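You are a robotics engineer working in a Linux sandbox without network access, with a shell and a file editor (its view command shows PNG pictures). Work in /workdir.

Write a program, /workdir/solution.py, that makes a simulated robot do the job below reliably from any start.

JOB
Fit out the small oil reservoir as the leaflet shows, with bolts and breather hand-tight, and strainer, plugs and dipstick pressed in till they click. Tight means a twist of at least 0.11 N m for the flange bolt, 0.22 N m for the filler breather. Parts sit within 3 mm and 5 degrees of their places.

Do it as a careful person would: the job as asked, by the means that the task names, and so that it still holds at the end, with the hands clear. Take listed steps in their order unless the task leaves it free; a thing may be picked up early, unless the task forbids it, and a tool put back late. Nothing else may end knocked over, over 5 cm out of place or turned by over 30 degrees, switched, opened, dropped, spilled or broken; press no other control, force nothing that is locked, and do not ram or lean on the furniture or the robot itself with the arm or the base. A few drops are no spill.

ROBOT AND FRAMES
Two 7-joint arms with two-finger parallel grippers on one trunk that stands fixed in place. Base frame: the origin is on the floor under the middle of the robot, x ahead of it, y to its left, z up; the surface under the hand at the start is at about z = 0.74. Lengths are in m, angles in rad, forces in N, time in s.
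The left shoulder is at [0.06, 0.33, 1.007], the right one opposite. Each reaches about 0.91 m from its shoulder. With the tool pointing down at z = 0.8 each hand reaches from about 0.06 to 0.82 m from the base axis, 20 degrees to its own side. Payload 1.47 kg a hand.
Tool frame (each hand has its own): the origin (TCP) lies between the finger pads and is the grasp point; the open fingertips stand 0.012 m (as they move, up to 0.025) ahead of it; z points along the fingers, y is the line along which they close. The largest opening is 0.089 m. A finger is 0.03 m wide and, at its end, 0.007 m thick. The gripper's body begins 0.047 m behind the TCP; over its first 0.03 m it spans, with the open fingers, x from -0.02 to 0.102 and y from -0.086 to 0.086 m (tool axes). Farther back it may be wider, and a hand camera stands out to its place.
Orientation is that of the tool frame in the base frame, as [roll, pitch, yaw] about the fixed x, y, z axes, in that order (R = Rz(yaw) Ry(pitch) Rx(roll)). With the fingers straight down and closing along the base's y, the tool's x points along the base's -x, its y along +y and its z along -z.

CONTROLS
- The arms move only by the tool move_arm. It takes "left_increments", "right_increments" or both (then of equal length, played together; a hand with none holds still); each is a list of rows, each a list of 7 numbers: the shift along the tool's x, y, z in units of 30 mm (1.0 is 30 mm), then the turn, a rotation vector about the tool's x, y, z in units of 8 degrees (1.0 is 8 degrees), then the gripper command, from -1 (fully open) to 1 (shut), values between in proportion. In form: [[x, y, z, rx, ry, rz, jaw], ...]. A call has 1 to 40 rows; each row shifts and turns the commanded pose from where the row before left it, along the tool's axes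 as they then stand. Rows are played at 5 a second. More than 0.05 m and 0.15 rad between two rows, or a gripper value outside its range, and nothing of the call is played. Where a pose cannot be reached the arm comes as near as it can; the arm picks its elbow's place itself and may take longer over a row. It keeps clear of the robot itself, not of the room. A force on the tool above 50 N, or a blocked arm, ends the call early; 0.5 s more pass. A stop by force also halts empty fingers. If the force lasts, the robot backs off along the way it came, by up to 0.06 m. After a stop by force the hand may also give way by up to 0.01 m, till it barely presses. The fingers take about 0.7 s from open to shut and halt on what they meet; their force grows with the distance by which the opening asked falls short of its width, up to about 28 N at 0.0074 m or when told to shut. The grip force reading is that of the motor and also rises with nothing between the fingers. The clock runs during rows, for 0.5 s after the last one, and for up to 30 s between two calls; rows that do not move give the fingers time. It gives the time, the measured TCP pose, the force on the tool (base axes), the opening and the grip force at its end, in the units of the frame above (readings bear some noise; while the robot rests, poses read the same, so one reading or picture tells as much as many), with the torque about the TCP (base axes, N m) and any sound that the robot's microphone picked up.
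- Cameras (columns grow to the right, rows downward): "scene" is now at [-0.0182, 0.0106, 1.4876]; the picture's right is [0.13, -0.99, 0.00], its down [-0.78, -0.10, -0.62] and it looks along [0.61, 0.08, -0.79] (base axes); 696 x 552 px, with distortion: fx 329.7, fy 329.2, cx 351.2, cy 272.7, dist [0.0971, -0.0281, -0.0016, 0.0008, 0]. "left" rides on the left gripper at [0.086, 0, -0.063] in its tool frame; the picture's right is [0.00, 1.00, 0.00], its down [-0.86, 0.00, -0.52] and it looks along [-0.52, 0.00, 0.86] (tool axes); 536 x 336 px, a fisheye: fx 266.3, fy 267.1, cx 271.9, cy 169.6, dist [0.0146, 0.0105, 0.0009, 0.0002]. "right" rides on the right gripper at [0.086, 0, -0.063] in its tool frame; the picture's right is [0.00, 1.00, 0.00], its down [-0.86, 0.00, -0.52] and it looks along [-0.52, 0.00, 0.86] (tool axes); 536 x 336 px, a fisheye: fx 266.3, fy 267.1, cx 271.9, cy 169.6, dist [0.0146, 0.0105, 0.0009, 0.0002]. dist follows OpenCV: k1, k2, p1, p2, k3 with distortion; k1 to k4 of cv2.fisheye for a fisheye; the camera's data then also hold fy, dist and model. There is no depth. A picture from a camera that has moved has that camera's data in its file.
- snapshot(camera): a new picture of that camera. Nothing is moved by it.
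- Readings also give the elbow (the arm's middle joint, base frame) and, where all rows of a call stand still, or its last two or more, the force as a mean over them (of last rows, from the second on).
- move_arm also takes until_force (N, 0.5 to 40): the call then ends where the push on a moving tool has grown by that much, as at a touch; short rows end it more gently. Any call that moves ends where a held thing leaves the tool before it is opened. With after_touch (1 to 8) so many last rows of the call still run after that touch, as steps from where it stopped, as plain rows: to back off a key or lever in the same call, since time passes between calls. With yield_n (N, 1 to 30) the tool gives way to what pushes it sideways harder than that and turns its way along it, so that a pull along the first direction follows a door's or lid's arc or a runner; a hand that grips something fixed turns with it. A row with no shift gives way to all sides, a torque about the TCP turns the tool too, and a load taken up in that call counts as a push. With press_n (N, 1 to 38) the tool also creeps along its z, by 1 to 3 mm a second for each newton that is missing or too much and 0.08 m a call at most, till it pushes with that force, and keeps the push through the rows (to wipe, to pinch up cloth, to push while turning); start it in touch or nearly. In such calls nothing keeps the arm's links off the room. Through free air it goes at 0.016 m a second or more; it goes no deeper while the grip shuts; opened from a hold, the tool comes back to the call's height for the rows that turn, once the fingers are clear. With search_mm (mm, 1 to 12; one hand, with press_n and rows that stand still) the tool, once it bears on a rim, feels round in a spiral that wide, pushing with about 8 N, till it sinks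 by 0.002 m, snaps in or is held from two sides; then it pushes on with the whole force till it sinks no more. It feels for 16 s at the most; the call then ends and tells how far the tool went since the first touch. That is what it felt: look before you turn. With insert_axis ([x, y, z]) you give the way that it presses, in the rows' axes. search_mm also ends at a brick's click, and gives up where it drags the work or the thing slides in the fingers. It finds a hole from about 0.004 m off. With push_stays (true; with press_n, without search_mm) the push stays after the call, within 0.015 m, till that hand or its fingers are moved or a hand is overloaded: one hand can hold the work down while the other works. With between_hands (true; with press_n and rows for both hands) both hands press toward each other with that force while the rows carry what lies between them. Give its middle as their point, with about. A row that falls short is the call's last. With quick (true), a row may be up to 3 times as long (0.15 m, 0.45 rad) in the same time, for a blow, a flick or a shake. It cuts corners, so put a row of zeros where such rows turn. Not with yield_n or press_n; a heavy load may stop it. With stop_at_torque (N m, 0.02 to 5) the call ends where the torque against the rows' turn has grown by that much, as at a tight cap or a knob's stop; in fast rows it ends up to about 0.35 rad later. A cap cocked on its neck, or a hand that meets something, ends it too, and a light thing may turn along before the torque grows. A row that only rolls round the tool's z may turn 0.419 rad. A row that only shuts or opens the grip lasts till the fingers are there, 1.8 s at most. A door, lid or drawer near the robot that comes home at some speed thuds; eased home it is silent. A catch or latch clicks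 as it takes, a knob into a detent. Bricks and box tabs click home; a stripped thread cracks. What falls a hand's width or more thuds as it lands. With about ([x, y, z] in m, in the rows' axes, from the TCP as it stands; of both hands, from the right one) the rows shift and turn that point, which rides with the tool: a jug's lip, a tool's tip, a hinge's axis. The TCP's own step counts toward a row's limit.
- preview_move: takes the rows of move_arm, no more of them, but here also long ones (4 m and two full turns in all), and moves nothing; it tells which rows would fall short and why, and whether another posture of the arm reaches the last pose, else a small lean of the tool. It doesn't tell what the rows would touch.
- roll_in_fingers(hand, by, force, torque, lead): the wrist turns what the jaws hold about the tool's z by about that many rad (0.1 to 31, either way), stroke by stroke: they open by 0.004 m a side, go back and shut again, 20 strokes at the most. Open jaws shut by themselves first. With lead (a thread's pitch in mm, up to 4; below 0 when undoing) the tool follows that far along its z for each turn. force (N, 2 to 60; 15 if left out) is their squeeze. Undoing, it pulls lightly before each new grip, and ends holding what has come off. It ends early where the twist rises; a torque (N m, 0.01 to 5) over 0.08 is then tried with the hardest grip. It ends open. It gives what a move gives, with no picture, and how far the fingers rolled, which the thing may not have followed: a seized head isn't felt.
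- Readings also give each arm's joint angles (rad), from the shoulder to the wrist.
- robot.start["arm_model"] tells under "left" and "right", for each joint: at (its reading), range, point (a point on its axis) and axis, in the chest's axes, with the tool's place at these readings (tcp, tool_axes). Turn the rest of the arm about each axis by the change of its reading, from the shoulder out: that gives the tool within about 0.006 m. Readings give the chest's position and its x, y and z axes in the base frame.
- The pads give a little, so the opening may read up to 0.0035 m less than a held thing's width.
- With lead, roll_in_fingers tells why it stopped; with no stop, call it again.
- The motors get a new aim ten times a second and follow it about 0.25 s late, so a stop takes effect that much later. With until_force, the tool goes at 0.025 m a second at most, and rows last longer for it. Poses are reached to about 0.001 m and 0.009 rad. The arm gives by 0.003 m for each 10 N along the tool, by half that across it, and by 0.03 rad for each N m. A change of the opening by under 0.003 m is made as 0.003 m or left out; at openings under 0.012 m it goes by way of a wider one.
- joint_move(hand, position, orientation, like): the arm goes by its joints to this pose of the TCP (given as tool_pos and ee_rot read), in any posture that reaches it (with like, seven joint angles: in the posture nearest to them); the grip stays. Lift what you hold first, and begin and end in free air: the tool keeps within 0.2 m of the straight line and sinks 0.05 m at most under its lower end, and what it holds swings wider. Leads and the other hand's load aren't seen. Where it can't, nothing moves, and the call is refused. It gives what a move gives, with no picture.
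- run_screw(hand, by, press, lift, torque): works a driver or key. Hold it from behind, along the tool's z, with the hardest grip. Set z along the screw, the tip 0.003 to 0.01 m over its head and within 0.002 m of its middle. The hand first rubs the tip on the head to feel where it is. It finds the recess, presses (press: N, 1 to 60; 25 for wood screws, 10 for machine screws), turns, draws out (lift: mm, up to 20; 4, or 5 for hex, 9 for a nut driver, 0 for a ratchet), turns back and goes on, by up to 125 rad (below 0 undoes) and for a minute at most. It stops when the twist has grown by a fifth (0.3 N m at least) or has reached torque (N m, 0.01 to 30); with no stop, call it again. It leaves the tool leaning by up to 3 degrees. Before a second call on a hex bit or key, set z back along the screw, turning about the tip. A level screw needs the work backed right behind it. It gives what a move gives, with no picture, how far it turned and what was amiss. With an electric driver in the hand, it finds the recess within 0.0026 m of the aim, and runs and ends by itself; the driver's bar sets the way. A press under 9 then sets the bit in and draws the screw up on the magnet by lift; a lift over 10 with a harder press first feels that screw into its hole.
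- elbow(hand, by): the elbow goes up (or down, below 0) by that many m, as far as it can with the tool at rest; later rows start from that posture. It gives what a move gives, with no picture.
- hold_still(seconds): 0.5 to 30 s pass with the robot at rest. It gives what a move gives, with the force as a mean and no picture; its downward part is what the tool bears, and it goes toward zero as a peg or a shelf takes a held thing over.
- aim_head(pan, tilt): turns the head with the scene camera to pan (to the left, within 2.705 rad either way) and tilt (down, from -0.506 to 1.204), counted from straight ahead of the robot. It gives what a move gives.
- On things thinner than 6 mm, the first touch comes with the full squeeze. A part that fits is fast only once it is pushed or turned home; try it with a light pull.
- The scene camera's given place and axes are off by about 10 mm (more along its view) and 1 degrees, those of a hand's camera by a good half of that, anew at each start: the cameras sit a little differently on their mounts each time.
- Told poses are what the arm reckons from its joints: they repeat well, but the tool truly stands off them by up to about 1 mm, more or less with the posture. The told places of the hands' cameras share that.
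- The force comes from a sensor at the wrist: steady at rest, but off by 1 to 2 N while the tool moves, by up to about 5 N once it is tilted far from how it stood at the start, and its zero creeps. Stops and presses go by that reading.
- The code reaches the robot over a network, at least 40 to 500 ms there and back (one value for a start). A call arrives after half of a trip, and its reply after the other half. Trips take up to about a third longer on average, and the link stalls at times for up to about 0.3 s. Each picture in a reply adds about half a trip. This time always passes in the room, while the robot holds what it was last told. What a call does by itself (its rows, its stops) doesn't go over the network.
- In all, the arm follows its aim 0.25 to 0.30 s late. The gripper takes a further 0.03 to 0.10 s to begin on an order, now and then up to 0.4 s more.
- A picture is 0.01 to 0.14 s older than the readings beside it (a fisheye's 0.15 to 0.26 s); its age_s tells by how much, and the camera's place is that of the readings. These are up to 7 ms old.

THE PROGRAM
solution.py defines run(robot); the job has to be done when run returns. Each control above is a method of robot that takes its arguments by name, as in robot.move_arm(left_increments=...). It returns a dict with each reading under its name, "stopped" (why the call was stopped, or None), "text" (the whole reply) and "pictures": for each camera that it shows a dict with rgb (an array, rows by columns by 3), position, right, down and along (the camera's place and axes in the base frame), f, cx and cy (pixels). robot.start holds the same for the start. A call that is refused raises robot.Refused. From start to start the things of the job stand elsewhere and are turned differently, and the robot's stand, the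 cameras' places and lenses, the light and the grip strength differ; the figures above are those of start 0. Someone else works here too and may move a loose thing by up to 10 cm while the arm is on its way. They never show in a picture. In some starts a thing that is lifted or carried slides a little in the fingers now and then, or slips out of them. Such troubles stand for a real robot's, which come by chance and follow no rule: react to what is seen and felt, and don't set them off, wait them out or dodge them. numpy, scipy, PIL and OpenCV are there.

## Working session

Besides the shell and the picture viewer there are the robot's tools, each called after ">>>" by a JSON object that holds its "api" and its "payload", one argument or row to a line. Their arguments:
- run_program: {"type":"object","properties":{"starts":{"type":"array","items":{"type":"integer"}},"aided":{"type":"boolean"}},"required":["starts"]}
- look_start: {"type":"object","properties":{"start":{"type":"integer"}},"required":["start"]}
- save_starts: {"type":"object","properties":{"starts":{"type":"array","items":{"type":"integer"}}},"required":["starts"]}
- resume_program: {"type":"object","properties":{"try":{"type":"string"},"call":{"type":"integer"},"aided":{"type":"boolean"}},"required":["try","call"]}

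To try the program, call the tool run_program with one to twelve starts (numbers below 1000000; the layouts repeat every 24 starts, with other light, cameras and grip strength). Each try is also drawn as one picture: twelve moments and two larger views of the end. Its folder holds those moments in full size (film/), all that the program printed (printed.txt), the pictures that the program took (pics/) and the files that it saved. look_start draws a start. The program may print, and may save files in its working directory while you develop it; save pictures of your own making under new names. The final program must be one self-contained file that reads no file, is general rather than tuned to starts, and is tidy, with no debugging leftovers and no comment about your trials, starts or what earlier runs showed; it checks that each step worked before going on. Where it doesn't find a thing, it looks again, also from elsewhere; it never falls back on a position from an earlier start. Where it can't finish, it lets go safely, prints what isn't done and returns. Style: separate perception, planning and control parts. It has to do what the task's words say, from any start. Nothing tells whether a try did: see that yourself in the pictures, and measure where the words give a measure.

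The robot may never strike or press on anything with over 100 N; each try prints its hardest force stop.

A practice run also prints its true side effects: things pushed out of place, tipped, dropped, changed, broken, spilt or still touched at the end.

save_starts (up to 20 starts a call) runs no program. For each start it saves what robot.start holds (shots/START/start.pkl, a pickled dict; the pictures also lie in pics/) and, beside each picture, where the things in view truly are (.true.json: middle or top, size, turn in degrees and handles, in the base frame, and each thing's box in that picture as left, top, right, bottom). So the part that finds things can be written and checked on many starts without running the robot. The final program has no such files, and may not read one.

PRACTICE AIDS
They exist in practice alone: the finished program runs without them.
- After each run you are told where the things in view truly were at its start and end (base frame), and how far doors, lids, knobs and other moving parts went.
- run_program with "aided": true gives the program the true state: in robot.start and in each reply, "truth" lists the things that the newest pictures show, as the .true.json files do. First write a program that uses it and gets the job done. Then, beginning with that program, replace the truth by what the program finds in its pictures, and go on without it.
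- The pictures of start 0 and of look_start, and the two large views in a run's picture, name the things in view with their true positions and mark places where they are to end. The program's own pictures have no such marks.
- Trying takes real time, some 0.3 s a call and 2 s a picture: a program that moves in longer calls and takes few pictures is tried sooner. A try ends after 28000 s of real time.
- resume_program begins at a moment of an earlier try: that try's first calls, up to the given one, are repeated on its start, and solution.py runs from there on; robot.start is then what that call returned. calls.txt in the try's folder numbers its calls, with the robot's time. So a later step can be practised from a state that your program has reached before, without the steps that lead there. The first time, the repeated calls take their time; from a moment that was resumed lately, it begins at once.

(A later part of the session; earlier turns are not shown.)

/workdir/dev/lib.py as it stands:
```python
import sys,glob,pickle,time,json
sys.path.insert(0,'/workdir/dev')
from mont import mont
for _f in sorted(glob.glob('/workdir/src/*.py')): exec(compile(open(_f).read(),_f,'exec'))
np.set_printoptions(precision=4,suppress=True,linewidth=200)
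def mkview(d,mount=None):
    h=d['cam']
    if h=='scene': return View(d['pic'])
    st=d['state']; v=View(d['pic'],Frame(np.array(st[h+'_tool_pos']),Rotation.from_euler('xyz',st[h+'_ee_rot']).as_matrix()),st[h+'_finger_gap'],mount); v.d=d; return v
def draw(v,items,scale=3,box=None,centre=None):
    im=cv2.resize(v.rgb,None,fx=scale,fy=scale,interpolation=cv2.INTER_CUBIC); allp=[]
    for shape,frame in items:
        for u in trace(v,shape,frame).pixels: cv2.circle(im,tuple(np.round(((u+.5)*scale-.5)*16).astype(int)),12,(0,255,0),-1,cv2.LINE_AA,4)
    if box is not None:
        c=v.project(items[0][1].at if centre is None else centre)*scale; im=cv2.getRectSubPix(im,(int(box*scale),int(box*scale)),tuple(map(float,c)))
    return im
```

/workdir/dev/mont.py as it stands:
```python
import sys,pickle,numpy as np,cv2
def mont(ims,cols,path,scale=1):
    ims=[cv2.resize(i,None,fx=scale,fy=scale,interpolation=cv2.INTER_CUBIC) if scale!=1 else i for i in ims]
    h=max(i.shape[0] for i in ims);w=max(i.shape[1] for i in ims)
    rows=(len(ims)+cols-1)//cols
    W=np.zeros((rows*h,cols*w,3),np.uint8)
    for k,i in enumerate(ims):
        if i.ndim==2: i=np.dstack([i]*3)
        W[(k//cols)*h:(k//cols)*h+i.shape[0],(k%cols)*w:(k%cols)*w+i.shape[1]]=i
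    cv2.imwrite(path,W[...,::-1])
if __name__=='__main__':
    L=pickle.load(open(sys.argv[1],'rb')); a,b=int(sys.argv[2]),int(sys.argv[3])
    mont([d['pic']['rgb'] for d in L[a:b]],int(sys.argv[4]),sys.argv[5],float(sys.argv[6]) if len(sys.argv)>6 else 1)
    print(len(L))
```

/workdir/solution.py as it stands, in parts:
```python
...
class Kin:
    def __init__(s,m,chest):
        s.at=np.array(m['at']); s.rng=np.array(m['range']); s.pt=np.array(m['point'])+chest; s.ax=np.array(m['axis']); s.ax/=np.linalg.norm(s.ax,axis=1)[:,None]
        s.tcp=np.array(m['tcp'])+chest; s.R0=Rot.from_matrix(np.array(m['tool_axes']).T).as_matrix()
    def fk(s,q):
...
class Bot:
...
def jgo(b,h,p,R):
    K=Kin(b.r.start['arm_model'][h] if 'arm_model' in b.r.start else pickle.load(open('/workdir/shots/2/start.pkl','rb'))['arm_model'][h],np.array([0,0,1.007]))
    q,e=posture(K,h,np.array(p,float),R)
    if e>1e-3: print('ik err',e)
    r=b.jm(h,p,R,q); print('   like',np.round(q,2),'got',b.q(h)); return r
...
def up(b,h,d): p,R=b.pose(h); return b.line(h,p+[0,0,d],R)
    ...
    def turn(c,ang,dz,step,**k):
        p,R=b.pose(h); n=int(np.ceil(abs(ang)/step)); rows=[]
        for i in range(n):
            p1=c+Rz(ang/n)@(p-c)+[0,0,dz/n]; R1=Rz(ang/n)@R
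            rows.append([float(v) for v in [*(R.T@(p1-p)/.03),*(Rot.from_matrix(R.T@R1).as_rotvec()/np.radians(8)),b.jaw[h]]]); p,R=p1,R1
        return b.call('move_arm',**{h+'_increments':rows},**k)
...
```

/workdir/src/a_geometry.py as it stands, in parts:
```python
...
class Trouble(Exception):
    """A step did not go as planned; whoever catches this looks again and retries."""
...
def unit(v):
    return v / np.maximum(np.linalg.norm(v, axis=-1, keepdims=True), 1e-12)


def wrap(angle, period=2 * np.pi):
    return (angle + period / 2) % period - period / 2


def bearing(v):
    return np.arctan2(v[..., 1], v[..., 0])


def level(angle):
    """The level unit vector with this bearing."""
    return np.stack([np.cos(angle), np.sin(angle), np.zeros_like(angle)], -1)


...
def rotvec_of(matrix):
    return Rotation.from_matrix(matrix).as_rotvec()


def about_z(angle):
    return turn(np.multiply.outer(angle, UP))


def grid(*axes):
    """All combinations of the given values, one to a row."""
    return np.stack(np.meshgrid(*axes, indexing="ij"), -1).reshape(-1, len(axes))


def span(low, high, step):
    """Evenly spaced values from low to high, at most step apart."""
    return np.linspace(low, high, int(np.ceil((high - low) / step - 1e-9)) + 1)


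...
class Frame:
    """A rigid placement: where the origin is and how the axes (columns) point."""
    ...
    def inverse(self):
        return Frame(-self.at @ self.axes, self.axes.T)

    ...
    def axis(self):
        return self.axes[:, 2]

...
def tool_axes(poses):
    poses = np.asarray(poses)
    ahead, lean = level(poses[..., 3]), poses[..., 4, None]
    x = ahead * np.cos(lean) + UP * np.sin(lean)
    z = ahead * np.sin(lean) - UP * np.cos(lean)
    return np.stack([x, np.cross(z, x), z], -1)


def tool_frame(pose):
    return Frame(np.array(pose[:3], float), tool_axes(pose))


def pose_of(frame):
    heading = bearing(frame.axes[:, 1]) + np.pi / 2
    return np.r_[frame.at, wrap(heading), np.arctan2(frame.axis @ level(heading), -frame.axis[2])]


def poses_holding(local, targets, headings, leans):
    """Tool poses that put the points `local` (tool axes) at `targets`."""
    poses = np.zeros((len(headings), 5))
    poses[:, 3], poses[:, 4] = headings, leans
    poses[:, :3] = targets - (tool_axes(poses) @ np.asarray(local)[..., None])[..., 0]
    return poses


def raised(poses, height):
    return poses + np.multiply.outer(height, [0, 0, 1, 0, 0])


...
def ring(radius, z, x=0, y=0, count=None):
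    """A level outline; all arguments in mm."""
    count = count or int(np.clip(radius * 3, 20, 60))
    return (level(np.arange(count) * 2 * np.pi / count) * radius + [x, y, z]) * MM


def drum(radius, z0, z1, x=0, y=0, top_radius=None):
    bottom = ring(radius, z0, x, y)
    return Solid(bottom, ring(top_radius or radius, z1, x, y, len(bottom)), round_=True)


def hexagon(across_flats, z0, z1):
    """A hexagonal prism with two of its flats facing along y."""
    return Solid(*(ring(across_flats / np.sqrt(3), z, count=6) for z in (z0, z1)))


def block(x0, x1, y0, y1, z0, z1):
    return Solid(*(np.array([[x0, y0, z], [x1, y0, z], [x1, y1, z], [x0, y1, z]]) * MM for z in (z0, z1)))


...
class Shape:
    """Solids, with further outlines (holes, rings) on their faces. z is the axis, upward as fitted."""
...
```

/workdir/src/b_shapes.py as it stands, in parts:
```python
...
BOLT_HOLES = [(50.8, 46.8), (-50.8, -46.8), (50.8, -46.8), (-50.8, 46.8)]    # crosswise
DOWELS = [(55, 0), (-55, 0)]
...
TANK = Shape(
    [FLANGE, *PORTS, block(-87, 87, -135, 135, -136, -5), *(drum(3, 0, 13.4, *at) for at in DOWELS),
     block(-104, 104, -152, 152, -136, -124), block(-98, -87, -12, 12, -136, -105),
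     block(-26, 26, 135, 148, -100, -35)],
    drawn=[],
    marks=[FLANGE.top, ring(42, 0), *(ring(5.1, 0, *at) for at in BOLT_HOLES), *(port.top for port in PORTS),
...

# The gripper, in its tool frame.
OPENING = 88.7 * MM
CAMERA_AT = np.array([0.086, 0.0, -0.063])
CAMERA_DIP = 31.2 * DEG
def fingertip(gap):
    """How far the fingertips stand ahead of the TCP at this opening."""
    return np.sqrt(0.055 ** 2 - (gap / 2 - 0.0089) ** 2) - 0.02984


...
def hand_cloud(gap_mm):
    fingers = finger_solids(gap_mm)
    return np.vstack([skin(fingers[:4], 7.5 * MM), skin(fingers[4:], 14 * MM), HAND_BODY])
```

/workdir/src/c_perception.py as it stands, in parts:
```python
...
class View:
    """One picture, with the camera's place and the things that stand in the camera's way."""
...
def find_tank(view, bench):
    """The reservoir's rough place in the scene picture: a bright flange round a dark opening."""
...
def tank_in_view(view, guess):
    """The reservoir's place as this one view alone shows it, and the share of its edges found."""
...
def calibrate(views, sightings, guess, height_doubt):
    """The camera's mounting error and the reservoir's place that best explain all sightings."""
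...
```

```bash
cd /workdir; python3 - <<'E'
import re
s=open('src/b_shapes.py').read()
new='''
# Loose things have their origin half way up their axis.
PLATE_HOLES = [*(ring(5.5, 0, *at) for at in BOLT_HOLES), *(ring(3.6, 0, *at) for at in DOWELS)]
SHAPES = {
    "strainer": Shape([drum(21, -40, 25), hexagon(22, 25, 40)], step=3 * MM),
    "gasket": Shape([block(-66, 66, -62, 62, -1.5, 1.5)],
                    [hole + 1.5 * MM * UP for hole in [ring(42, 0), *PLATE_HOLES]], step=4 * MM),
    "cover": Shape([block(-66, 66, -62, 62, -13, -10), drum(16.5, -10, 13)],
                   [ring(12, 13), ring(27, -9.9), *(hole - 10 * MM * UP for hole in PLATE_HOLES)], step=4 * MM),
    "bolt": Shape([drum(5, -11.75, -0.25), drum(10.5, -0.25, 1.75), hexagon(17, 1.75, 11.75)]),
    "screen": Shape([drum(10.5, -18, 8), drum(15.5, 8, 18)], [ring(9.5, 18)]),
    "breather": Shape([drum(24, -23, -3), hexagon(46, -3, 12), drum(22, 12, 23, top_radius=17)], step=3 * MM),
    "blue plug": Shape([drum(9, -12, -2), drum(14, -2, 0), drum(12.5, 0, 12)]),
    "red plug": Shape([drum(6.5, -12, -2), drum(11.5, -2, 0), drum(9.75, 0, 12)]),
    "dipstick": Shape([drum(2.5, -56, 22), drum(7.5, 22, 32), drum(12, 32, 56)]),
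    "stand": Shape([drum(29, -50, -42), drum(10, -42, 50)], step=3 * MM),
    "holder": Shape([block(-90, 90, -46, 46, -11, 11)], step=5 * MM),
    "rest": Shape([block(-72, 72, -40, 40, -7, 7)]),
}

# The gripper, in'''
s=s.replace('\n# The gripper, in',new); open('src/b_shapes.py','w').write(s)
E
cat > src/e_planning.py <<'E'

# ======================================================================================
# Planning
# ======================================================================================

class Arm:
    """One arm's kinematics, with the elbow kept up."""
    FREE = [0, 1, 3, 4, 5, 6]
    MAX_SWING = 165 * DEG       # of the heading, from straight away from the shoulder

    def __init__(self, name, start):
        model = start["arm_model"][name]
        chest = Frame(np.array(start["chest position"]), np.array(start["chest axes"]).T)
        self.name, self.zero, self.limits = name, np.array(model["at"]), np.array(model["range"])
        self.points, self.axes = chest.out(np.array(model["point"])), unit(np.array(model["axis"]) @ chest.axes.T)
        self.tool = chest @ Frame(np.array(model["tcp"]), Rotation.from_matrix(np.array(model["tool_axes"]).T).as_matrix())
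        self.shoulder, self.sense = self.points[0], np.sign(self.axes[0, 2])
        self.side = np.sign(self.shoulder[1])

    def outward(self, points):
        return bearing(points[..., :3] - self.shoulder)

    def swing(self, poses):
        return wrap(poses[..., 3] - self.outward(poses))

    def distance(self, point):
        return np.linalg.norm((point[..., :3] - self.shoulder)[..., :2], axis=-1)

    def forward(self, angles):
        """The TCP, the tool's axes, and each joint's point and axis, for rows of joint angles."""
        turns = turn(((angles - self.zero)[..., None] * self.axes).reshape(-1, 3)).reshape(-1, 7, 3, 3)
        axes, shift = np.tile(np.eye(3), (len(angles), 1, 1)), np.zeros((len(angles), 3))
        joint_points, joint_axes = [], []
        for i in range(7):
            joint_points.append(axes @ self.points[i] + shift)
            joint_axes.append(axes @ self.axes[i])
            axes = axes @ turns[:, i]
            shift = joint_points[-1] - axes @ self.points[i]
        return axes @ self.tool.at + shift, axes @ self.tool.axes, np.stack(joint_points, 1), np.stack(joint_axes, 1)

    def solve(self, poses):
        """Joint angles for these poses, and the strain of each (infinite where out of reach)."""
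        wanted = tool_axes(poses)
        angles = np.tile([0, 0.3, 0, 1.8, 0, 1.1, 0], (len(poses), 1))
        angles[:, 0], angles[:, 6] = self.sense * self.outward(poses), -self.sense * self.swing(poses)
        low, high = self.limits.T + [[0.08], [-0.08]]
        low[3], low[5] = 0.62, 0.2      # short of the stretched arm and the stretched wrist
        todo = np.arange(len(poses))
        for _ in range(18):
            at, axes, joint_points, joint_axes = self.forward(angles[todo])
            error = np.c_[poses[todo, :3] - at, 0.15 * np.cross(axes, wanted[todo], axis=1).sum(2)]
            off = np.linalg.norm(error, axis=1) > 0.5 * MM
            slopes = np.concatenate([np.cross(joint_axes, at[:, None] - joint_points), 0.3 * joint_axes], 2)
            slopes, todo = slopes[off][:, self.FREE], todo[off]
            if not len(todo):
                break
            step = np.linalg.solve(slopes @ slopes.transpose(0, 2, 1) + 1e-4 * np.eye(6), slopes @ error[off, :, None])[..., 0]
            angles[todo[:, None], self.FREE] += step * 0.5 / np.maximum(np.abs(step).max(1, keepdims=True), 0.5)
            angles = np.clip(angles, low, high)
        strain = (2 * np.maximum(1.0 - angles[:, 3], 0) + np.maximum(angles[:, 3] - 2.7, 0)
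                  + 2 * np.maximum(0.45 - angles[:, 5], 0) + np.maximum(np.abs(angles[:, 6]) - 2.3, 0))
        strain[todo] = np.inf
        strain[np.abs(self.swing(poses)) > self.MAX_SWING] = np.inf
        return angles, strain

    def forearm(self, angles):
        """Points on the underside of the wrist and forearm."""
        joints = self.forward(angles)[2]
        middles = joints[:, 5, None] + np.linspace(0, 1, 6)[:, None] * (joints[:, 3] - joints[:, 5])[:, None]
        ball = np.vstack([ring(60, -15, count=8), ring(35, -50, count=6), [[0, 0, -0.06]]])
        return (middles[:, :, None] + ball).reshape(len(angles), -1, 3)


class Terrain:
    """How high things stand over each spot, padded by each of MARGINS (sideways, upward)."""
    CELL, CORNER, CELLS = 2.5 * MM, np.array([-0.05, -0.95]), (520, 760)
    TIGHT, SNUG, EASY, WIDE = range(4)
    MARGINS = [(0, 1 * MM), (5 * MM, 3 * MM), (10 * MM, 6 * MM), (17.5 * MM, 20 * MM)]

    def __init__(self, bench, obstacles):
        self.bench = bench
        tops = np.zeros(self.CELLS, np.float32)
        pieces = [frame.out(solid.corners) for shape, frame in obstacles for solid in shape.solids]
        for corners in sorted(pieces, key=lambda corners: corners[:, 2].max()):
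            cells = np.round((corners[:, :2] - self.CORNER) / self.CELL).astype(np.int32)
            cv2.fillConvexPoly(tops, cv2.convexHull(cells[:, ::-1].copy()), float(corners[:, 2].max()))
        self.layers = []
        for sideways, upward in self.MARGINS:
            disc = cv2.getStructuringElement(cv2.MORPH_ELLIPSE, (2 * round(sideways / self.CELL) + 1,) * 2)
            self.layers.append(np.maximum(cv2.dilate(tops, disc) + upward, bench))
        self.layers[self.WIDE] = np.maximum(self.layers[self.WIDE], bench + 25 * MM)

    def height(self, points, layer):
        i, j = (np.clip((points[..., k] - self.CORNER[k]) / self.CELL + 0.5, 0, self.CELLS[k] - 1).astype(np.int32)
                for k in (0, 1))
        return self.layers[layer][i, j]

    def room(self, points, layer):
        """The least height of each set of points over the terrain; below 0 they run into it."""
        return (points[..., 2] - self.height(points, layer)).min(-1)

    def rise_needed(self, poses, cloud):
        """How far each pose has to be raised for this cloud (tool axes) to travel freely."""
        return np.maximum(-self.room(clouds_at(poses, cloud), self.WIDE), 0)


def clouds_at(poses, cloud):
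    return (cloud.astype(np.float32) @ tool_axes(poses).astype(np.float32).transpose(0, 2, 1)
            + poses[:, None, :3].astype(np.float32))


def plan_route(arm, terrain, start, goal, cloud):
    """The poses of a way from over `start` to over `goal` that clears the terrain.

    The start's heading is counted on from the bearing of the arm, so that it tells the way round.
    """
    def with_swing(pose, swing):
        return np.r_[pose[:3], swing, pose[4]]

    def drawn_in(pose, distance):
        nearer = pose.copy()
        nearer[:2] = (arm.shoulder + level(arm.outward(pose)) * min(distance, arm.distance(pose)))[:2]
        return nearer

    first, last = with_swing(start, start[3] - arm.outward(start)), with_swing(goal, arm.swing(goal))
    middle = (first + last) / 2
    level_middle = middle * [1, 1, 1, 1, 0]
    best = None
    for stops in ([], [drawn_in(middle, 0.55)], [drawn_in(level_middle, 0.5)],
                  [drawn_in(first, arm.distance(first) - 0.12), drawn_in(last, arm.distance(last) - 0.12)]):
        corners = [first, *stops, last]
        poses = np.vstack([np.linspace(a, b, 2 + int(np.linalg.norm((b - a) * [1, 1, 1, 0.13, 0.3]) / 0.012))[:-1]
                           for a, b in zip(corners, corners[1:])] + [last])
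        poses[:, 3] += arm.outward(poses)
        poses[:, 2] = upper_hull(ndimage.maximum_filter1d(poses[:, 2] + terrain.rise_needed(poses, cloud), 3))
        misses = np.isinf(arm.solve(poses[::2])[1]).sum()
        if best is None or misses < best[0]:
            best = misses, poses
        if not misses:
            break
    return best[1]


def upper_hull(values):
    """The lowest arch that lies over all these values."""
    knots = [0]
    while knots[-1] < len(values) - 1:
        rest = np.arange(knots[-1] + 1, len(values))
        knots.append(rest[np.argmax((values[rest] - values[knots[-1]]) / (rest - knots[-1]))])
    return np.interp(np.arange(len(values)), knots, values[knots])


def plan_view(arm, terrain, now, target, distance, slant, earlier=(), sightlines=None):
    """A pose from which the hand's camera shows the target, from another side than `earlier` eyes."""
    swing, lean, scale, aside = grid(span(-160, 160, 20) * DEG, span(-15, 60, 15) * DEG,
                                     [1, 1.3, 1.7], np.array([0, -14, 14]) * DEG).T
    dip = CAMERA_DIP + aside
    local = CAMERA_AT + distance * scale[:, None] * np.c_[-np.sin(dip), 0 * dip, np.cos(dip)]
    poses = poses_holding(local, target, arm.outward(target) + swing, lean)
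    eyes = poses[:, :3] + tool_axes(poses) @ CAMERA_AT
    towards = unit(eyes - target)
    cost = (1.5 * np.abs(np.arccos(towards[:, 2]) - slant) + 1.5 * (scale - 1) + np.abs(aside) + 0.2 * np.abs(lean)
            + 0.1 * np.abs(arm.swing(poses) - arm.swing(now)) + 0.5 * np.linalg.norm(poses[:, :3] - now[:3], axis=1))
    for eye in earlier:
        cost += 3 * np.maximum(45 * DEG - np.arccos(np.clip(towards @ unit(eye - target), -1, 1)), 0)
    rays = target + span(0.02, 0.2, 0.01)[:, None] * towards[:, None]
    cost += 4 * ((sightlines or terrain).room(rays, Terrain.SNUG) < 0)
    angles, strain = arm.solve(poses)
    for i in np.argsort(cost + strain):
        if np.isinf(strain[i]):
            break
        if (not terrain.rise_needed(poses[[i]], hand_cloud(89))[0]
                and terrain.room(arm.forearm(angles[[i]]), Terrain.WIDE)[0] > 0):
            return poses[i]
    return None

E
cat > src/g_control.py <<'E'

# ======================================================================================
# Control
# ======================================================================================

class Slipped(Trouble):
    """What the hand held has left it."""


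class Hand:
    """One arm with its gripper, wrist sensor and camera."""

    def __init__(self, link, name):
        self.link, self.name, self.arm = link, name, Arm(name, link.reading)
        self.jaw = -1.0
        self.mount = np.zeros(6)        # the camera's mounting error
        self.tank = None                # where this hand finds the reservoir
        self.load = None                # points of what it holds, in tool axes
        self.home = np.r_[self.arm.shoulder[:2] + [0.2, 0.22 * self.arm.side], 1.1, self.arm.side * 48 * DEG, 0]

    def read(self, key):
        return np.array(self.link.reading[f"{self.name}_{key}"])

    @property
    def tool(self):
        return Frame(self.read("tool_pos"), Rotation.from_euler("xyz", self.read("ee_rot")).as_matrix())

    @property
    def gap(self):
        return float(self.read("finger_gap"))

    @property
    def pose(self):
        """The tool's pose, its heading counted the way round that the wrist has really turned."""
        pose = pose_of(self.tool)
        swing, wrist = self.arm.swing(pose), -self.arm.sense * self.read("joint angles")[6]
        if abs(swing) > 100 * DEG and abs(wrist) > 1:
            swing = wrist + wrap(swing - wrist)
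        pose[3] = self.arm.outward(pose) + swing
        return pose

    @property
    def cloud(self):
        hand = hand_cloud(round(self.gap / MM))
        return hand if self.load is None else np.vstack([hand, self.load])

    def play(self, rows, **options):
        """Play rows of shifts (m) and turns (rad) in tool axes."""
        rows = [[*(row[:3] / 0.03).tolist(), *(row[3:] / (8 * DEG)).tolist(), self.jaw] for row in np.array(rows, float)]
        for first in range(0, len(rows), 40):
            reply = self.link.call("move_arm", **{f"{self.name}_increments": rows[first:first + 40]}, **options)
            if reply["stopped"]:
                break
        if self.load is not None and self.gap < 1.5 * MM:
            self.load = None
            raise Slipped(f"the {self.name} hand lost what it held")
        return reply

    def follow(self, poses, step=0.045, swing=0.14, **options):
        """Go through these poses, starting and ending gently, by at most `step` and `swing` a row."""
        poses = np.vstack([self.pose, poses])
        poses[:, 3] = np.unwrap(poses[:, 3])
        change = np.diff(poses, axis=0)
        effort = np.r_[0, np.cumsum(1e-9 + np.maximum(np.linalg.norm(change[:, :3], axis=1) / step,
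                                                      np.linalg.norm(change[:, 3:], axis=1) / swing))]
        pace = np.ones(int(np.ceil(effort[-1] + 0.5)))
        if len(pace) > 2:
            pace = np.r_[0.35, 0.75, pace[2:], 0.75, 0.35]
        marks = np.cumsum(pace) * effort[-1] / pace.sum()
        frames = [self.tool, *map(tool_frame, np.array([np.interp(marks, effort, column) for column in poses.T]).T)]
        steps = [a.inverse() @ b for a, b in zip(frames, frames[1:])]
        return self.play([np.r_[s.at, rotvec_of(s.axes)] for s in steps], **options)

    def miss(self, pose):
        """How far the fingers are from where this pose puts them."""
        probes = np.array([[0, 0, 0.02], [0.03, 0, 0.02]])
        return np.linalg.norm(self.tool.out(probes) - tool_frame(pose).out(probes), axis=1).max()

    def glide(self, poses, **options):
        """Follow the poses through free air, and make sure of arriving."""
        poses = np.atleast_2d(poses)
        if self.load is not None:
            options = {"step": 0.03, "swing": 0.12, **options}
        reply = self.follow(poses, **options)
        if reply["stopped"] or self.miss(poses[-1]) > 8 * MM:
            raise Trouble(f"the {self.name} arm did not get there: {reply['stopped'] or 'it fell short'}")

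    def settle(self, pose):
        for _ in range(3):
            if self.miss(pose) < 0.5 * MM:
                break
            self.glide(pose)

    def travel(self, goal, terrain):
        """Rise, cross over the terrain and come down at the goal."""
        route = plan_route(self.arm, terrain, self.pose, goal, self.cloud)
        if route[0, 2] > self.pose[2] + 2 * MM:
            self.glide(route[0])
        self.glide(route)
        if route[-1, 2] > goal[2] + 1 * MM:
            self.glide(goal)

    def open(self, gap):
        self.load = None
        self.jaw = float(np.clip(1 - 2 * gap / OPENING, -1, 1))
        return self.play([np.zeros(6)])

    def shut(self):
        self.jaw = 1.0
        return self.play([np.zeros(6)])

    def touch(self, depth, force=3, step=3 * MM):
        """Go straight down until something bears, by `depth` at most. Tells whether it did."""
        return bool(self.follow([raised(self.pose, -depth)], step=step, until_force=force)["stopped"])

    def unwind(self, pose):
        """Go by the joints to this pose in free air, with the elbow up and the wrist unwound."""
        orientation = Rotation.from_matrix(tool_axes(pose)).as_euler("xyz")
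        self.link.call("joint_move", hand=self.name, position=pose[:3].tolist(), orientation=orientation.tolist(),
                       like=self.arm.solve(pose[None])[0][0].tolist())

    def look(self):
        picture = self.link.call("snapshot", camera=self.name)["pictures"][self.name]
        return View(picture, self.tool, self.gap, self.mount)


class Link:
    """The robot, with its latest readings and what its microphone has picked up."""

    def __init__(self, robot):
        self.robot, self.reading, self.sounds = robot, robot.start, []

    def call(self, control, **arguments):
        try:
            reply = getattr(self.robot, control)(**arguments)
        except self.robot.Refused as refusal:
            raise Trouble(f"{control} was refused: {refusal}") from refusal
        if "clock" in reply:
            self.reading = reply
        if reply.get("heard"):
            self.sounds.append(reply["heard"])
        return reply

E
cat > dev/rec.py <<'E'


# ---------------------------------------------------------------- development recorder
import pickle as _pickle, time as _time
class _Recorder:
    def __init__(s,robot):
        s._r=robot; s.start=robot.start; s.Refused=robot.Refused; s.log=[]; s.last=robot.start; s.n=0; s.calls=open('trace.txt','w'); s.tag=''; s.truth=[]
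    def __getattr__(s,name):
        def f(**k):
            s.n+=1
            try: r=getattr(s._r,name)(**k)
            except s.Refused as e:
                print(s.n,name,'REFUSED',e,file=s.calls,flush=True); raise
            if name=='snapshot':
                c=k['camera']; s.log.append(dict(pic=r['pictures'][c],cam=c,tag=s.tag,truth=r.get('truth'),state={a:b for a,b in s.last.items() if a not in('pictures','truth','arm_model','text')},n=s.n))
                print(s.n,'snapshot',c,'#%d'%(len(s.log)-1),s.tag,file=s.calls,flush=True)
            else:
                s.last=r; h=k.get('hand') or ('left' if 'left_increments' in k else 'right')
                o={a:(round(b,3) if isinstance(b,float) else b) for a,b in k.items() if 'increments' not in a and a not in('hand','like','position','orientation','insert_axis')}
                x={a:str(b)[:110] for a,b in r.items() if b is not None and not a.startswith(('left_','right_','chest','head','pictures','truth','text','clock','stops so')) and 'joints allow' not in a}
                print(s.n,r['clock'],name[:5],h[0],len(k.get(h+'_increments',[])),o or '',r[h+'_tool_pos'],r[h+'_ee_rot'],'F',r[h+'_wrist_force'],'T',r[h+'_torque'],'g',r[h+'_finger_gap'],'q',np.round(r[h+'_joint angles'],1).tolist(),x or '',file=s.calls,flush=True)
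            return r
        return f
_run=run
def run(robot):
    global REC
    REC=_Recorder(robot); t=_time.process_time()
    try: _run(REC)
    finally:
        _pickle.dump(REC.log,open('log.pkl','wb')); print('cpu',round(_time.process_time()-t),'pictures',len(REC.log))
E
cat > dev/j_collect.py <<'E'
NAMES={'suction strainer':'strainer','cork gasket':'gasket','cover plate':'cover','flange bolt':'bolt','filler screen':'screen','filler breather':'breather','blue port plug':'blue plug','red port plug':'red plug','dipstick':'dipstick','dipstick stand':'stand','bolt holder':'holder','gasket rest':'rest'}
def run(robot):
    link=Link(robot); hands=[Hand(link,n) for n in('left','right')]; bench=.74
    for h in hands: h.unwind(h.home)
    link.call('aim_head',pan=0.0,tilt=0.85); robot.tag='scene'
    scene=View(link.call('snapshot',camera='scene')['pictures']['scene'])
    rough,score=find_tank(scene,bench); print(rough.at,score)
    leaf=(Shape([block(190,600,-30,700,-136,135)]),rough)
    T=Terrain(bench,[(Shape([block(-400,600,-800,800,-136,-5)]),rough),(TANK,rough),leaf]); sight=Terrain(bench,[(TANK,rough)])
    for h in hands:
        views=[]; robot.tag='tank'
        for k in range(4):
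            p=plan_view(h.arm,T,h.pose,rough.at,.19,25*DEG,[v.camera.at for v in views]); h.travel(p,T); views.append(h.look())
        S=[tank_in_view(v,rough) for v in views]
        m,tank,e=calibrate(views,[s[0] for s in S],rough,.005); print(h.name,np.round([s[1] for s in S],2),np.round(m,4),np.round(tank.at,4),round(tank.yaw,4),round(e,2))
        h.shut(); at=tank.out(np.array([-.035,h.arm.side*.050,0]))
        p=poses_holding([0,0,fingertip(0)],at+[0,0,.012],[tank.yaw+(np.pi if 0 else 0)],[0])[0]
        h.travel(p,T); h.settle(p); ok=h.touch(.025,step=2*MM); z=h.tool.out(np.array([0,0,fingertip(0)]))[2]; print('touch',ok,round(z,4))
        h.glide(raised(h.pose,.05)); h.open(OPENING)
        m,tank,e=calibrate(views,[s[0] for s in S],Frame(np.r_[tank.at[:2],z]),.0004); print(h.name,np.round(m,4),np.round(tank.at,4),round(tank.yaw,4),round(e,2))
        h.mount=m; h.tank=tank; robot.tag='survey'
        for dx,dy in ([(-.17,.1),(-.12,.4),(.08,.35)] if h.name=='left' else [(-.17,-.1),(-.12,-.4),(.15,-.38),(.18,-.15)]):
            p=plan_view(h.arm,T,h.pose,tank.out(np.array([dx,dy,-.126])),.31,8*DEG,sightlines=sight); h.travel(p,T); h.look()
        h.travel(h.home,T)
    things={}
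    for d in robot.log:
        for t in d['truth']:
            if t['name'] in NAMES:
                k=[k for k in things if k[0]==t['name'] and (t['name']!='flange bolt' or np.hypot(k[1]-t['centre'][0],k[2]-t['centre'][1])<.015)]
                things[k[0] if k else (t['name'],*t['centre'][:2])]=t
    def frame(t):
        n=NAMES[t['name']]; R=about_z((t['yaw']+(90 if n in('gasket','cover','rest') else 0))*DEG)
        if n=='strainer': R=R@turn([0,np.pi/2,0])
        return SHAPES[n],Frame(np.array(t['centre']),R)
    obs=[(TANK,tank),(Shape([block(190,600,-30,700,-136,135)]),tank)]
    T=Terrain(bench,obs+[frame(t) for t in things.values()])
    cur=None
    for t in sorted(things.values(),key=lambda t:-t['centre'][1]):
        n=NAMES[t['name']]
        if n in('rest','holder','stand'): continue
        c=np.array(t['centre'])+([0,0,.04] if n=='dipstick' else 0); h=min(hands,key=lambda h:h.arm.distance(c))
        if cur and cur is not h: cur.travel(cur.home,T)
        cur=h; eyes=[]; robot.tag='close %s %.3f %.3f'%(n,*c[:2])
        sight=Terrain(bench,obs+[frame(u) for u in things.values() if np.linalg.norm(np.array(u['centre'])[:2]-c[:2])>.01])
        for k in range(2):
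            p=plan_view(h.arm,T,h.pose,c,.2 if n in('gasket','cover') else .16,35*DEG,eyes,sight)
            if p is None: print('no view',n); break
            try: h.travel(p,T)
            except Trouble as e: print(n,e); h.glide(raised(h.pose,.1)); h.unwind(h.home); continue
            eyes.append(h.look().camera.at)
    cur.travel(cur.home,T)
E
cat > dev/build.sh <<'E'
#!/bin/bash
# build.sh [job file replacing the real job] ; "final" leaves the recorder out
cd /workdir
if [ "$1" = final ]; then cat src/*.py > solution.py
elif [ -n "$1" ]; then cat src/*.py $1 dev/rec.py > solution.py
else cat src/*.py dev/rec.py > solution.py; fi
python3 -c "import ast;ast.parse(open('/workdir/solution.py').read())"; wc -l solution.py
E
chmod +x dev/build.sh; dev/build.sh dev/j_collect.py
cat > dev/t2.py <<'E'
from lib import *
st=pickle.load(open('/workdir/shots/17/start.pkl','rb'))
tank=Frame(np.array([.676,-.052,.876]))
t=time.time(); T=Terrain(.74,[(Shape([block(-400,600,-800,800,-136,-5)]),tank),(TANK,tank),(Shape([block(190,600,-30,700,-136,135)]),tank)]); print(time.time()-t,len(hand_cloud(89)))
for n in('left','right'):
    a=Arm(n,st); now=np.array([.26,.55*a.side,1.1,a.side*.8,0]); print(a.solve(now[None])); eyes=[]
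    for k in range(4):
        t=time.time(); p=plan_view(a,T,now,tank.at,.19,25*DEG,eyes); t1=time.time(); r=plan_route(a,T,now,p,hand_cloud(89)); eyes.append(tool_frame(p).out(CAMERA_AT)); now=r[-1]
        print(p[:3],p[3:]/DEG,a.solve(p[None]),t1-t,time.time()-t1,len(r),np.isinf(a.solve(r)[1]).sum())
    for z in(.78,.91,.98):
        P=np.array([[a.shoulder[0]+d,a.shoulder[1],z,0,0] for d in np.arange(.1,.8,.005)]); ok=np.isfinite(a.solve(P)[1]); print(z,P[ok][[0,-1],0]-.06)
E
cd dev; python3 t2.py
```

```text
890 solution.py
0.018323421478271484 1302
(array([[-0.8334, -0.6038,  0.    ,  2.2   , -0.0001,  1.5453, -0.0333]]), array([0.]))
[ 0.6643 -0.0447  0.9753] [-31.8104  15.    ] (array([[ 0.5551,  0.6676,  0.    ,  1.1558, -0.0001,  1.0563,  0.0001]]), array([0.])) 0.03251910209655762 0.004304170608520508 63 0
[ 0.5977 -0.0356  0.9365] [-11.8104  60.    ] (array([[ 0.6339,  0.3231,  0.    ,  1.9718, -1.9599,  0.3989,  2.2135]]), array([0.1022])) 0.03217625617980957 0.011881113052368164 50 0
[ 0.6772 -0.0143  0.9689] [ 88.1896 -15.    ] (array([[0.4307, 0.8522, 0.    , 0.8271, 0.246 , 1.3647, 1.9313]]), array([0.3458])) 0.03247642517089844 0.008028984069824219 45 0
[ 0.6183 -0.0829  0.9318] [-151.8104  -15.    ] (array([[ 0.7132,  0.777 ,  0.    ,  1.0576, -0.2602,  1.2225, -1.8575]]), array([0.])) 0.032262563705444336 0.007941007614135742 53 0
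0.78 [0.2352 0.7202]
0.91 [0.1252 0.7002]
0.98 [0.1002 0.6802]
(array([[-0.8327, -0.6039,  0.    ,  2.2002,  0.0001,  1.5452, -0.0327]]), array([0.]))
[ 0.6635 -0.0577  0.9753] [24.2917 15.    ] (array([[ 0.4243,  0.4604,  0.    ,  1.4826, -0.0001,  0.9367,  0.0002]]), array([0.])) 0.028623580932617188 0.003258228302001953 56 0
[ 0.5963 -0.058   0.9365] [ 4.2917 60.    ] (array([[ 0.5191,  0.1848,  0.    ,  2.1527, -2.0263,  0.4272,  2.2981]]), array([0.0455])) 0.02875232696533203 0.011323690414428711 45 0
[ 0.6722 -0.0896  0.9689] [-95.7083 -15.    ] (array([[0.2957, 0.5833, 0.    , 1.271 , 0.2595, 1.1962, 1.8816]]), array([0.])) 0.02860236167907715 0.003606557846069336 40 0
[ 0.6547 -0.0208  0.9689] [124.2917 -15.    ] (array([[ 0.5703,  0.7546,  0.    ,  0.9736, -0.2651,  1.4112, -1.557 ]]), array([0.0528])) 0.02927398681640625 0.007653713226318359 47 0
0.78 [0.235 0.72 ]
0.91 [0.125 0.7  ]
0.98 [0.1  0.68]
```

```bash
cd /workdir && ls -la . src dev runs && wc -l src/*.py dev/*.py
```

```text
.:
total 108
drwxr-xr-x  9 agent agent  4096 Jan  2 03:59 .
drwxr-xr-x 22 root  root   4096 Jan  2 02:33 ..
-rw-r--r--  1 agent agent 27489 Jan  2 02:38 alltruth.txt
drwxr-xr-x  2 agent agent  4096 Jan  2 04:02 dev
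drwxr-xr-x  2 agent agent  4096 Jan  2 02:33 pics
drwxr-xr-x 16 agent agent  4096 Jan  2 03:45 runs
drwxr-xr-x 26 agent agent  4096 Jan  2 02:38 shots
-rw-r--r--  1 agent agent 43115 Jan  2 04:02 solution.py
drwxr-xr-x  2 agent agent  4096 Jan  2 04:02 src
drwxr-xr-x  3 agent agent  4096 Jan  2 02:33 start0
drwxr-xr-x  2 agent agent  4096 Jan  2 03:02 tmp

dev:
total 104
drwxr-xr-x 2 agent agent 4096 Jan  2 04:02 .
drwxr-xr-x 9 agent agent 4096 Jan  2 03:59 ..
-rw-r--r-- 1 agent agent 5229 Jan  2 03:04 base.py
-rwxr-xr-x 1 agent agent  357 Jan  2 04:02 build.sh
-rw-r--r-- 1 agent agent 1499 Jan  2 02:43 e1.py
-rw-r--r-- 1 agent agent 1149 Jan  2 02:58 e2.py
-rw-r--r-- 1 agent agent 3418 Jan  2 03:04 e3.py
-rw-r--r-- 1 agent agent 3131 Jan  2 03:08 e4.py
-rw-r--r-- 1 agent agent 1809 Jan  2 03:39 e5.py
-rw-r--r-- 1 agent agent 2934 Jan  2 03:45 e6.py
-rw-r--r-- 1 agent agent 3669 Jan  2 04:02 j_collect.py
-rw-r--r-- 1 agent agent  986 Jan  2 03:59 lib.py
-rw-r--r-- 1 agent agent 2179 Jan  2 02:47 m1.py
-rw-r--r-- 1 agent agent 1605 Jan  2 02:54 m2.py
-rw-r--r-- 1 agent agent 2393 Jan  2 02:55 m3.py
-rw-r--r-- 1 agent agent 1384 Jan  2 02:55 m4.py
-rw-r--r-- 1 agent agent 1397 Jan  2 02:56 m5.py
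-rw-r--r-- 1 agent agent  933 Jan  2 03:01 m6.py
-rw-r--r-- 1 agent agent 1230 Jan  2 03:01 m7.py
-rw-r--r-- 1 agent agent 4233 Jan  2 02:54 met.py
-rw-r--r-- 1 agent agent  747 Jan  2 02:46 mont.py
-rw-r--r-- 1 agent agent 1914 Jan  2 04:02 rec.py
-rw-r--r-- 1 agent agent  656 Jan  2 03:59 t1.py
-rw-r--r-- 1 agent agent  909 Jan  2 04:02 t2.py

runs:
total 64
drwxr-xr-x 16 agent agent 4096 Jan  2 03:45 .
drwxr-xr-x  9 agent agent 4096 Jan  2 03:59 ..
drwxr-xr-x  3 agent agent 4096 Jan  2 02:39 003_start2
drwxr-xr-x  4 agent agent 4096 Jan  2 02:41 004_start2
drwxr-xr-x  4 agent agent 4096 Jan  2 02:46 005_start2
drwxr-xr-x  4 agent agent 4096 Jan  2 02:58 006_start2
drwxr-xr-x  4 agent agent 4096 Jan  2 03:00 007_start2
drwxr-xr-x  4 agent agent 4096 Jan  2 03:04 008_start2
drwxr-xr-x  4 agent agent 4096 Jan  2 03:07 009_start2
drwxr-xr-x  4 agent agent 4096 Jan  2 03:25 010_start2
drwxr-xr-x  4 agent agent 4096 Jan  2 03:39 011_start2
drwxr-xr-x  4 agent agent 4096 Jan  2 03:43 012_start2
drwxr-xr-x  4 agent agent 4096 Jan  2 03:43 012_start26
drwxr-xr-x  4 agent agent 4096 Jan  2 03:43 012_start50
drwxr-xr-x  4 agent agent 4096 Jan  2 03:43 012_start74
drwxr-xr-x  4 agent agent 4096 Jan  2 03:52 013_start2

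src:
total 56
drwxr-xr-x 2 agent agent 4096 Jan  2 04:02 .
drwxr-xr-x 9 agent agent 4096 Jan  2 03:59 ..
-rw-r--r-- 1 agent agent 8177 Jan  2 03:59 a_geometry.py
-rw-r--r-- 1 agent agent 4131 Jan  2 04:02 b_shapes.py
-rw-r--r-- 1 agent agent 9714 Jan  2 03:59 c_perception.py
-rw-r--r-- 1 agent agent 9325 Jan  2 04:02 e_planning.py
-rw-r--r-- 1 agent agent 6185 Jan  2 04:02 g_control.py
  223 src/a_geometry.py
   82 src/b_shapes.py
  185 src/c_perception.py
  176 src/e_planning.py
  143 src/g_control.py
   90 dev/base.py
   33 dev/e1.py
   16 dev/e2.py
   31 dev/e3.py
   38 dev/e4.py
   28 dev/e5.py
   47 dev/e6.py
   51 dev/j_collect.py
   16 dev/lib.py
   25 dev/m1.py
   23 dev/m2.py
   40 dev/m3.py
   15 dev/m4.py
   24 dev/m5.py
   15 dev/m6.py
   19 dev/m7.py
   71 dev/met.py
   14 dev/mont.py
   30 dev/rec.py
   11 dev/t1.py
   11 dev/t2.py
 1457 total
```

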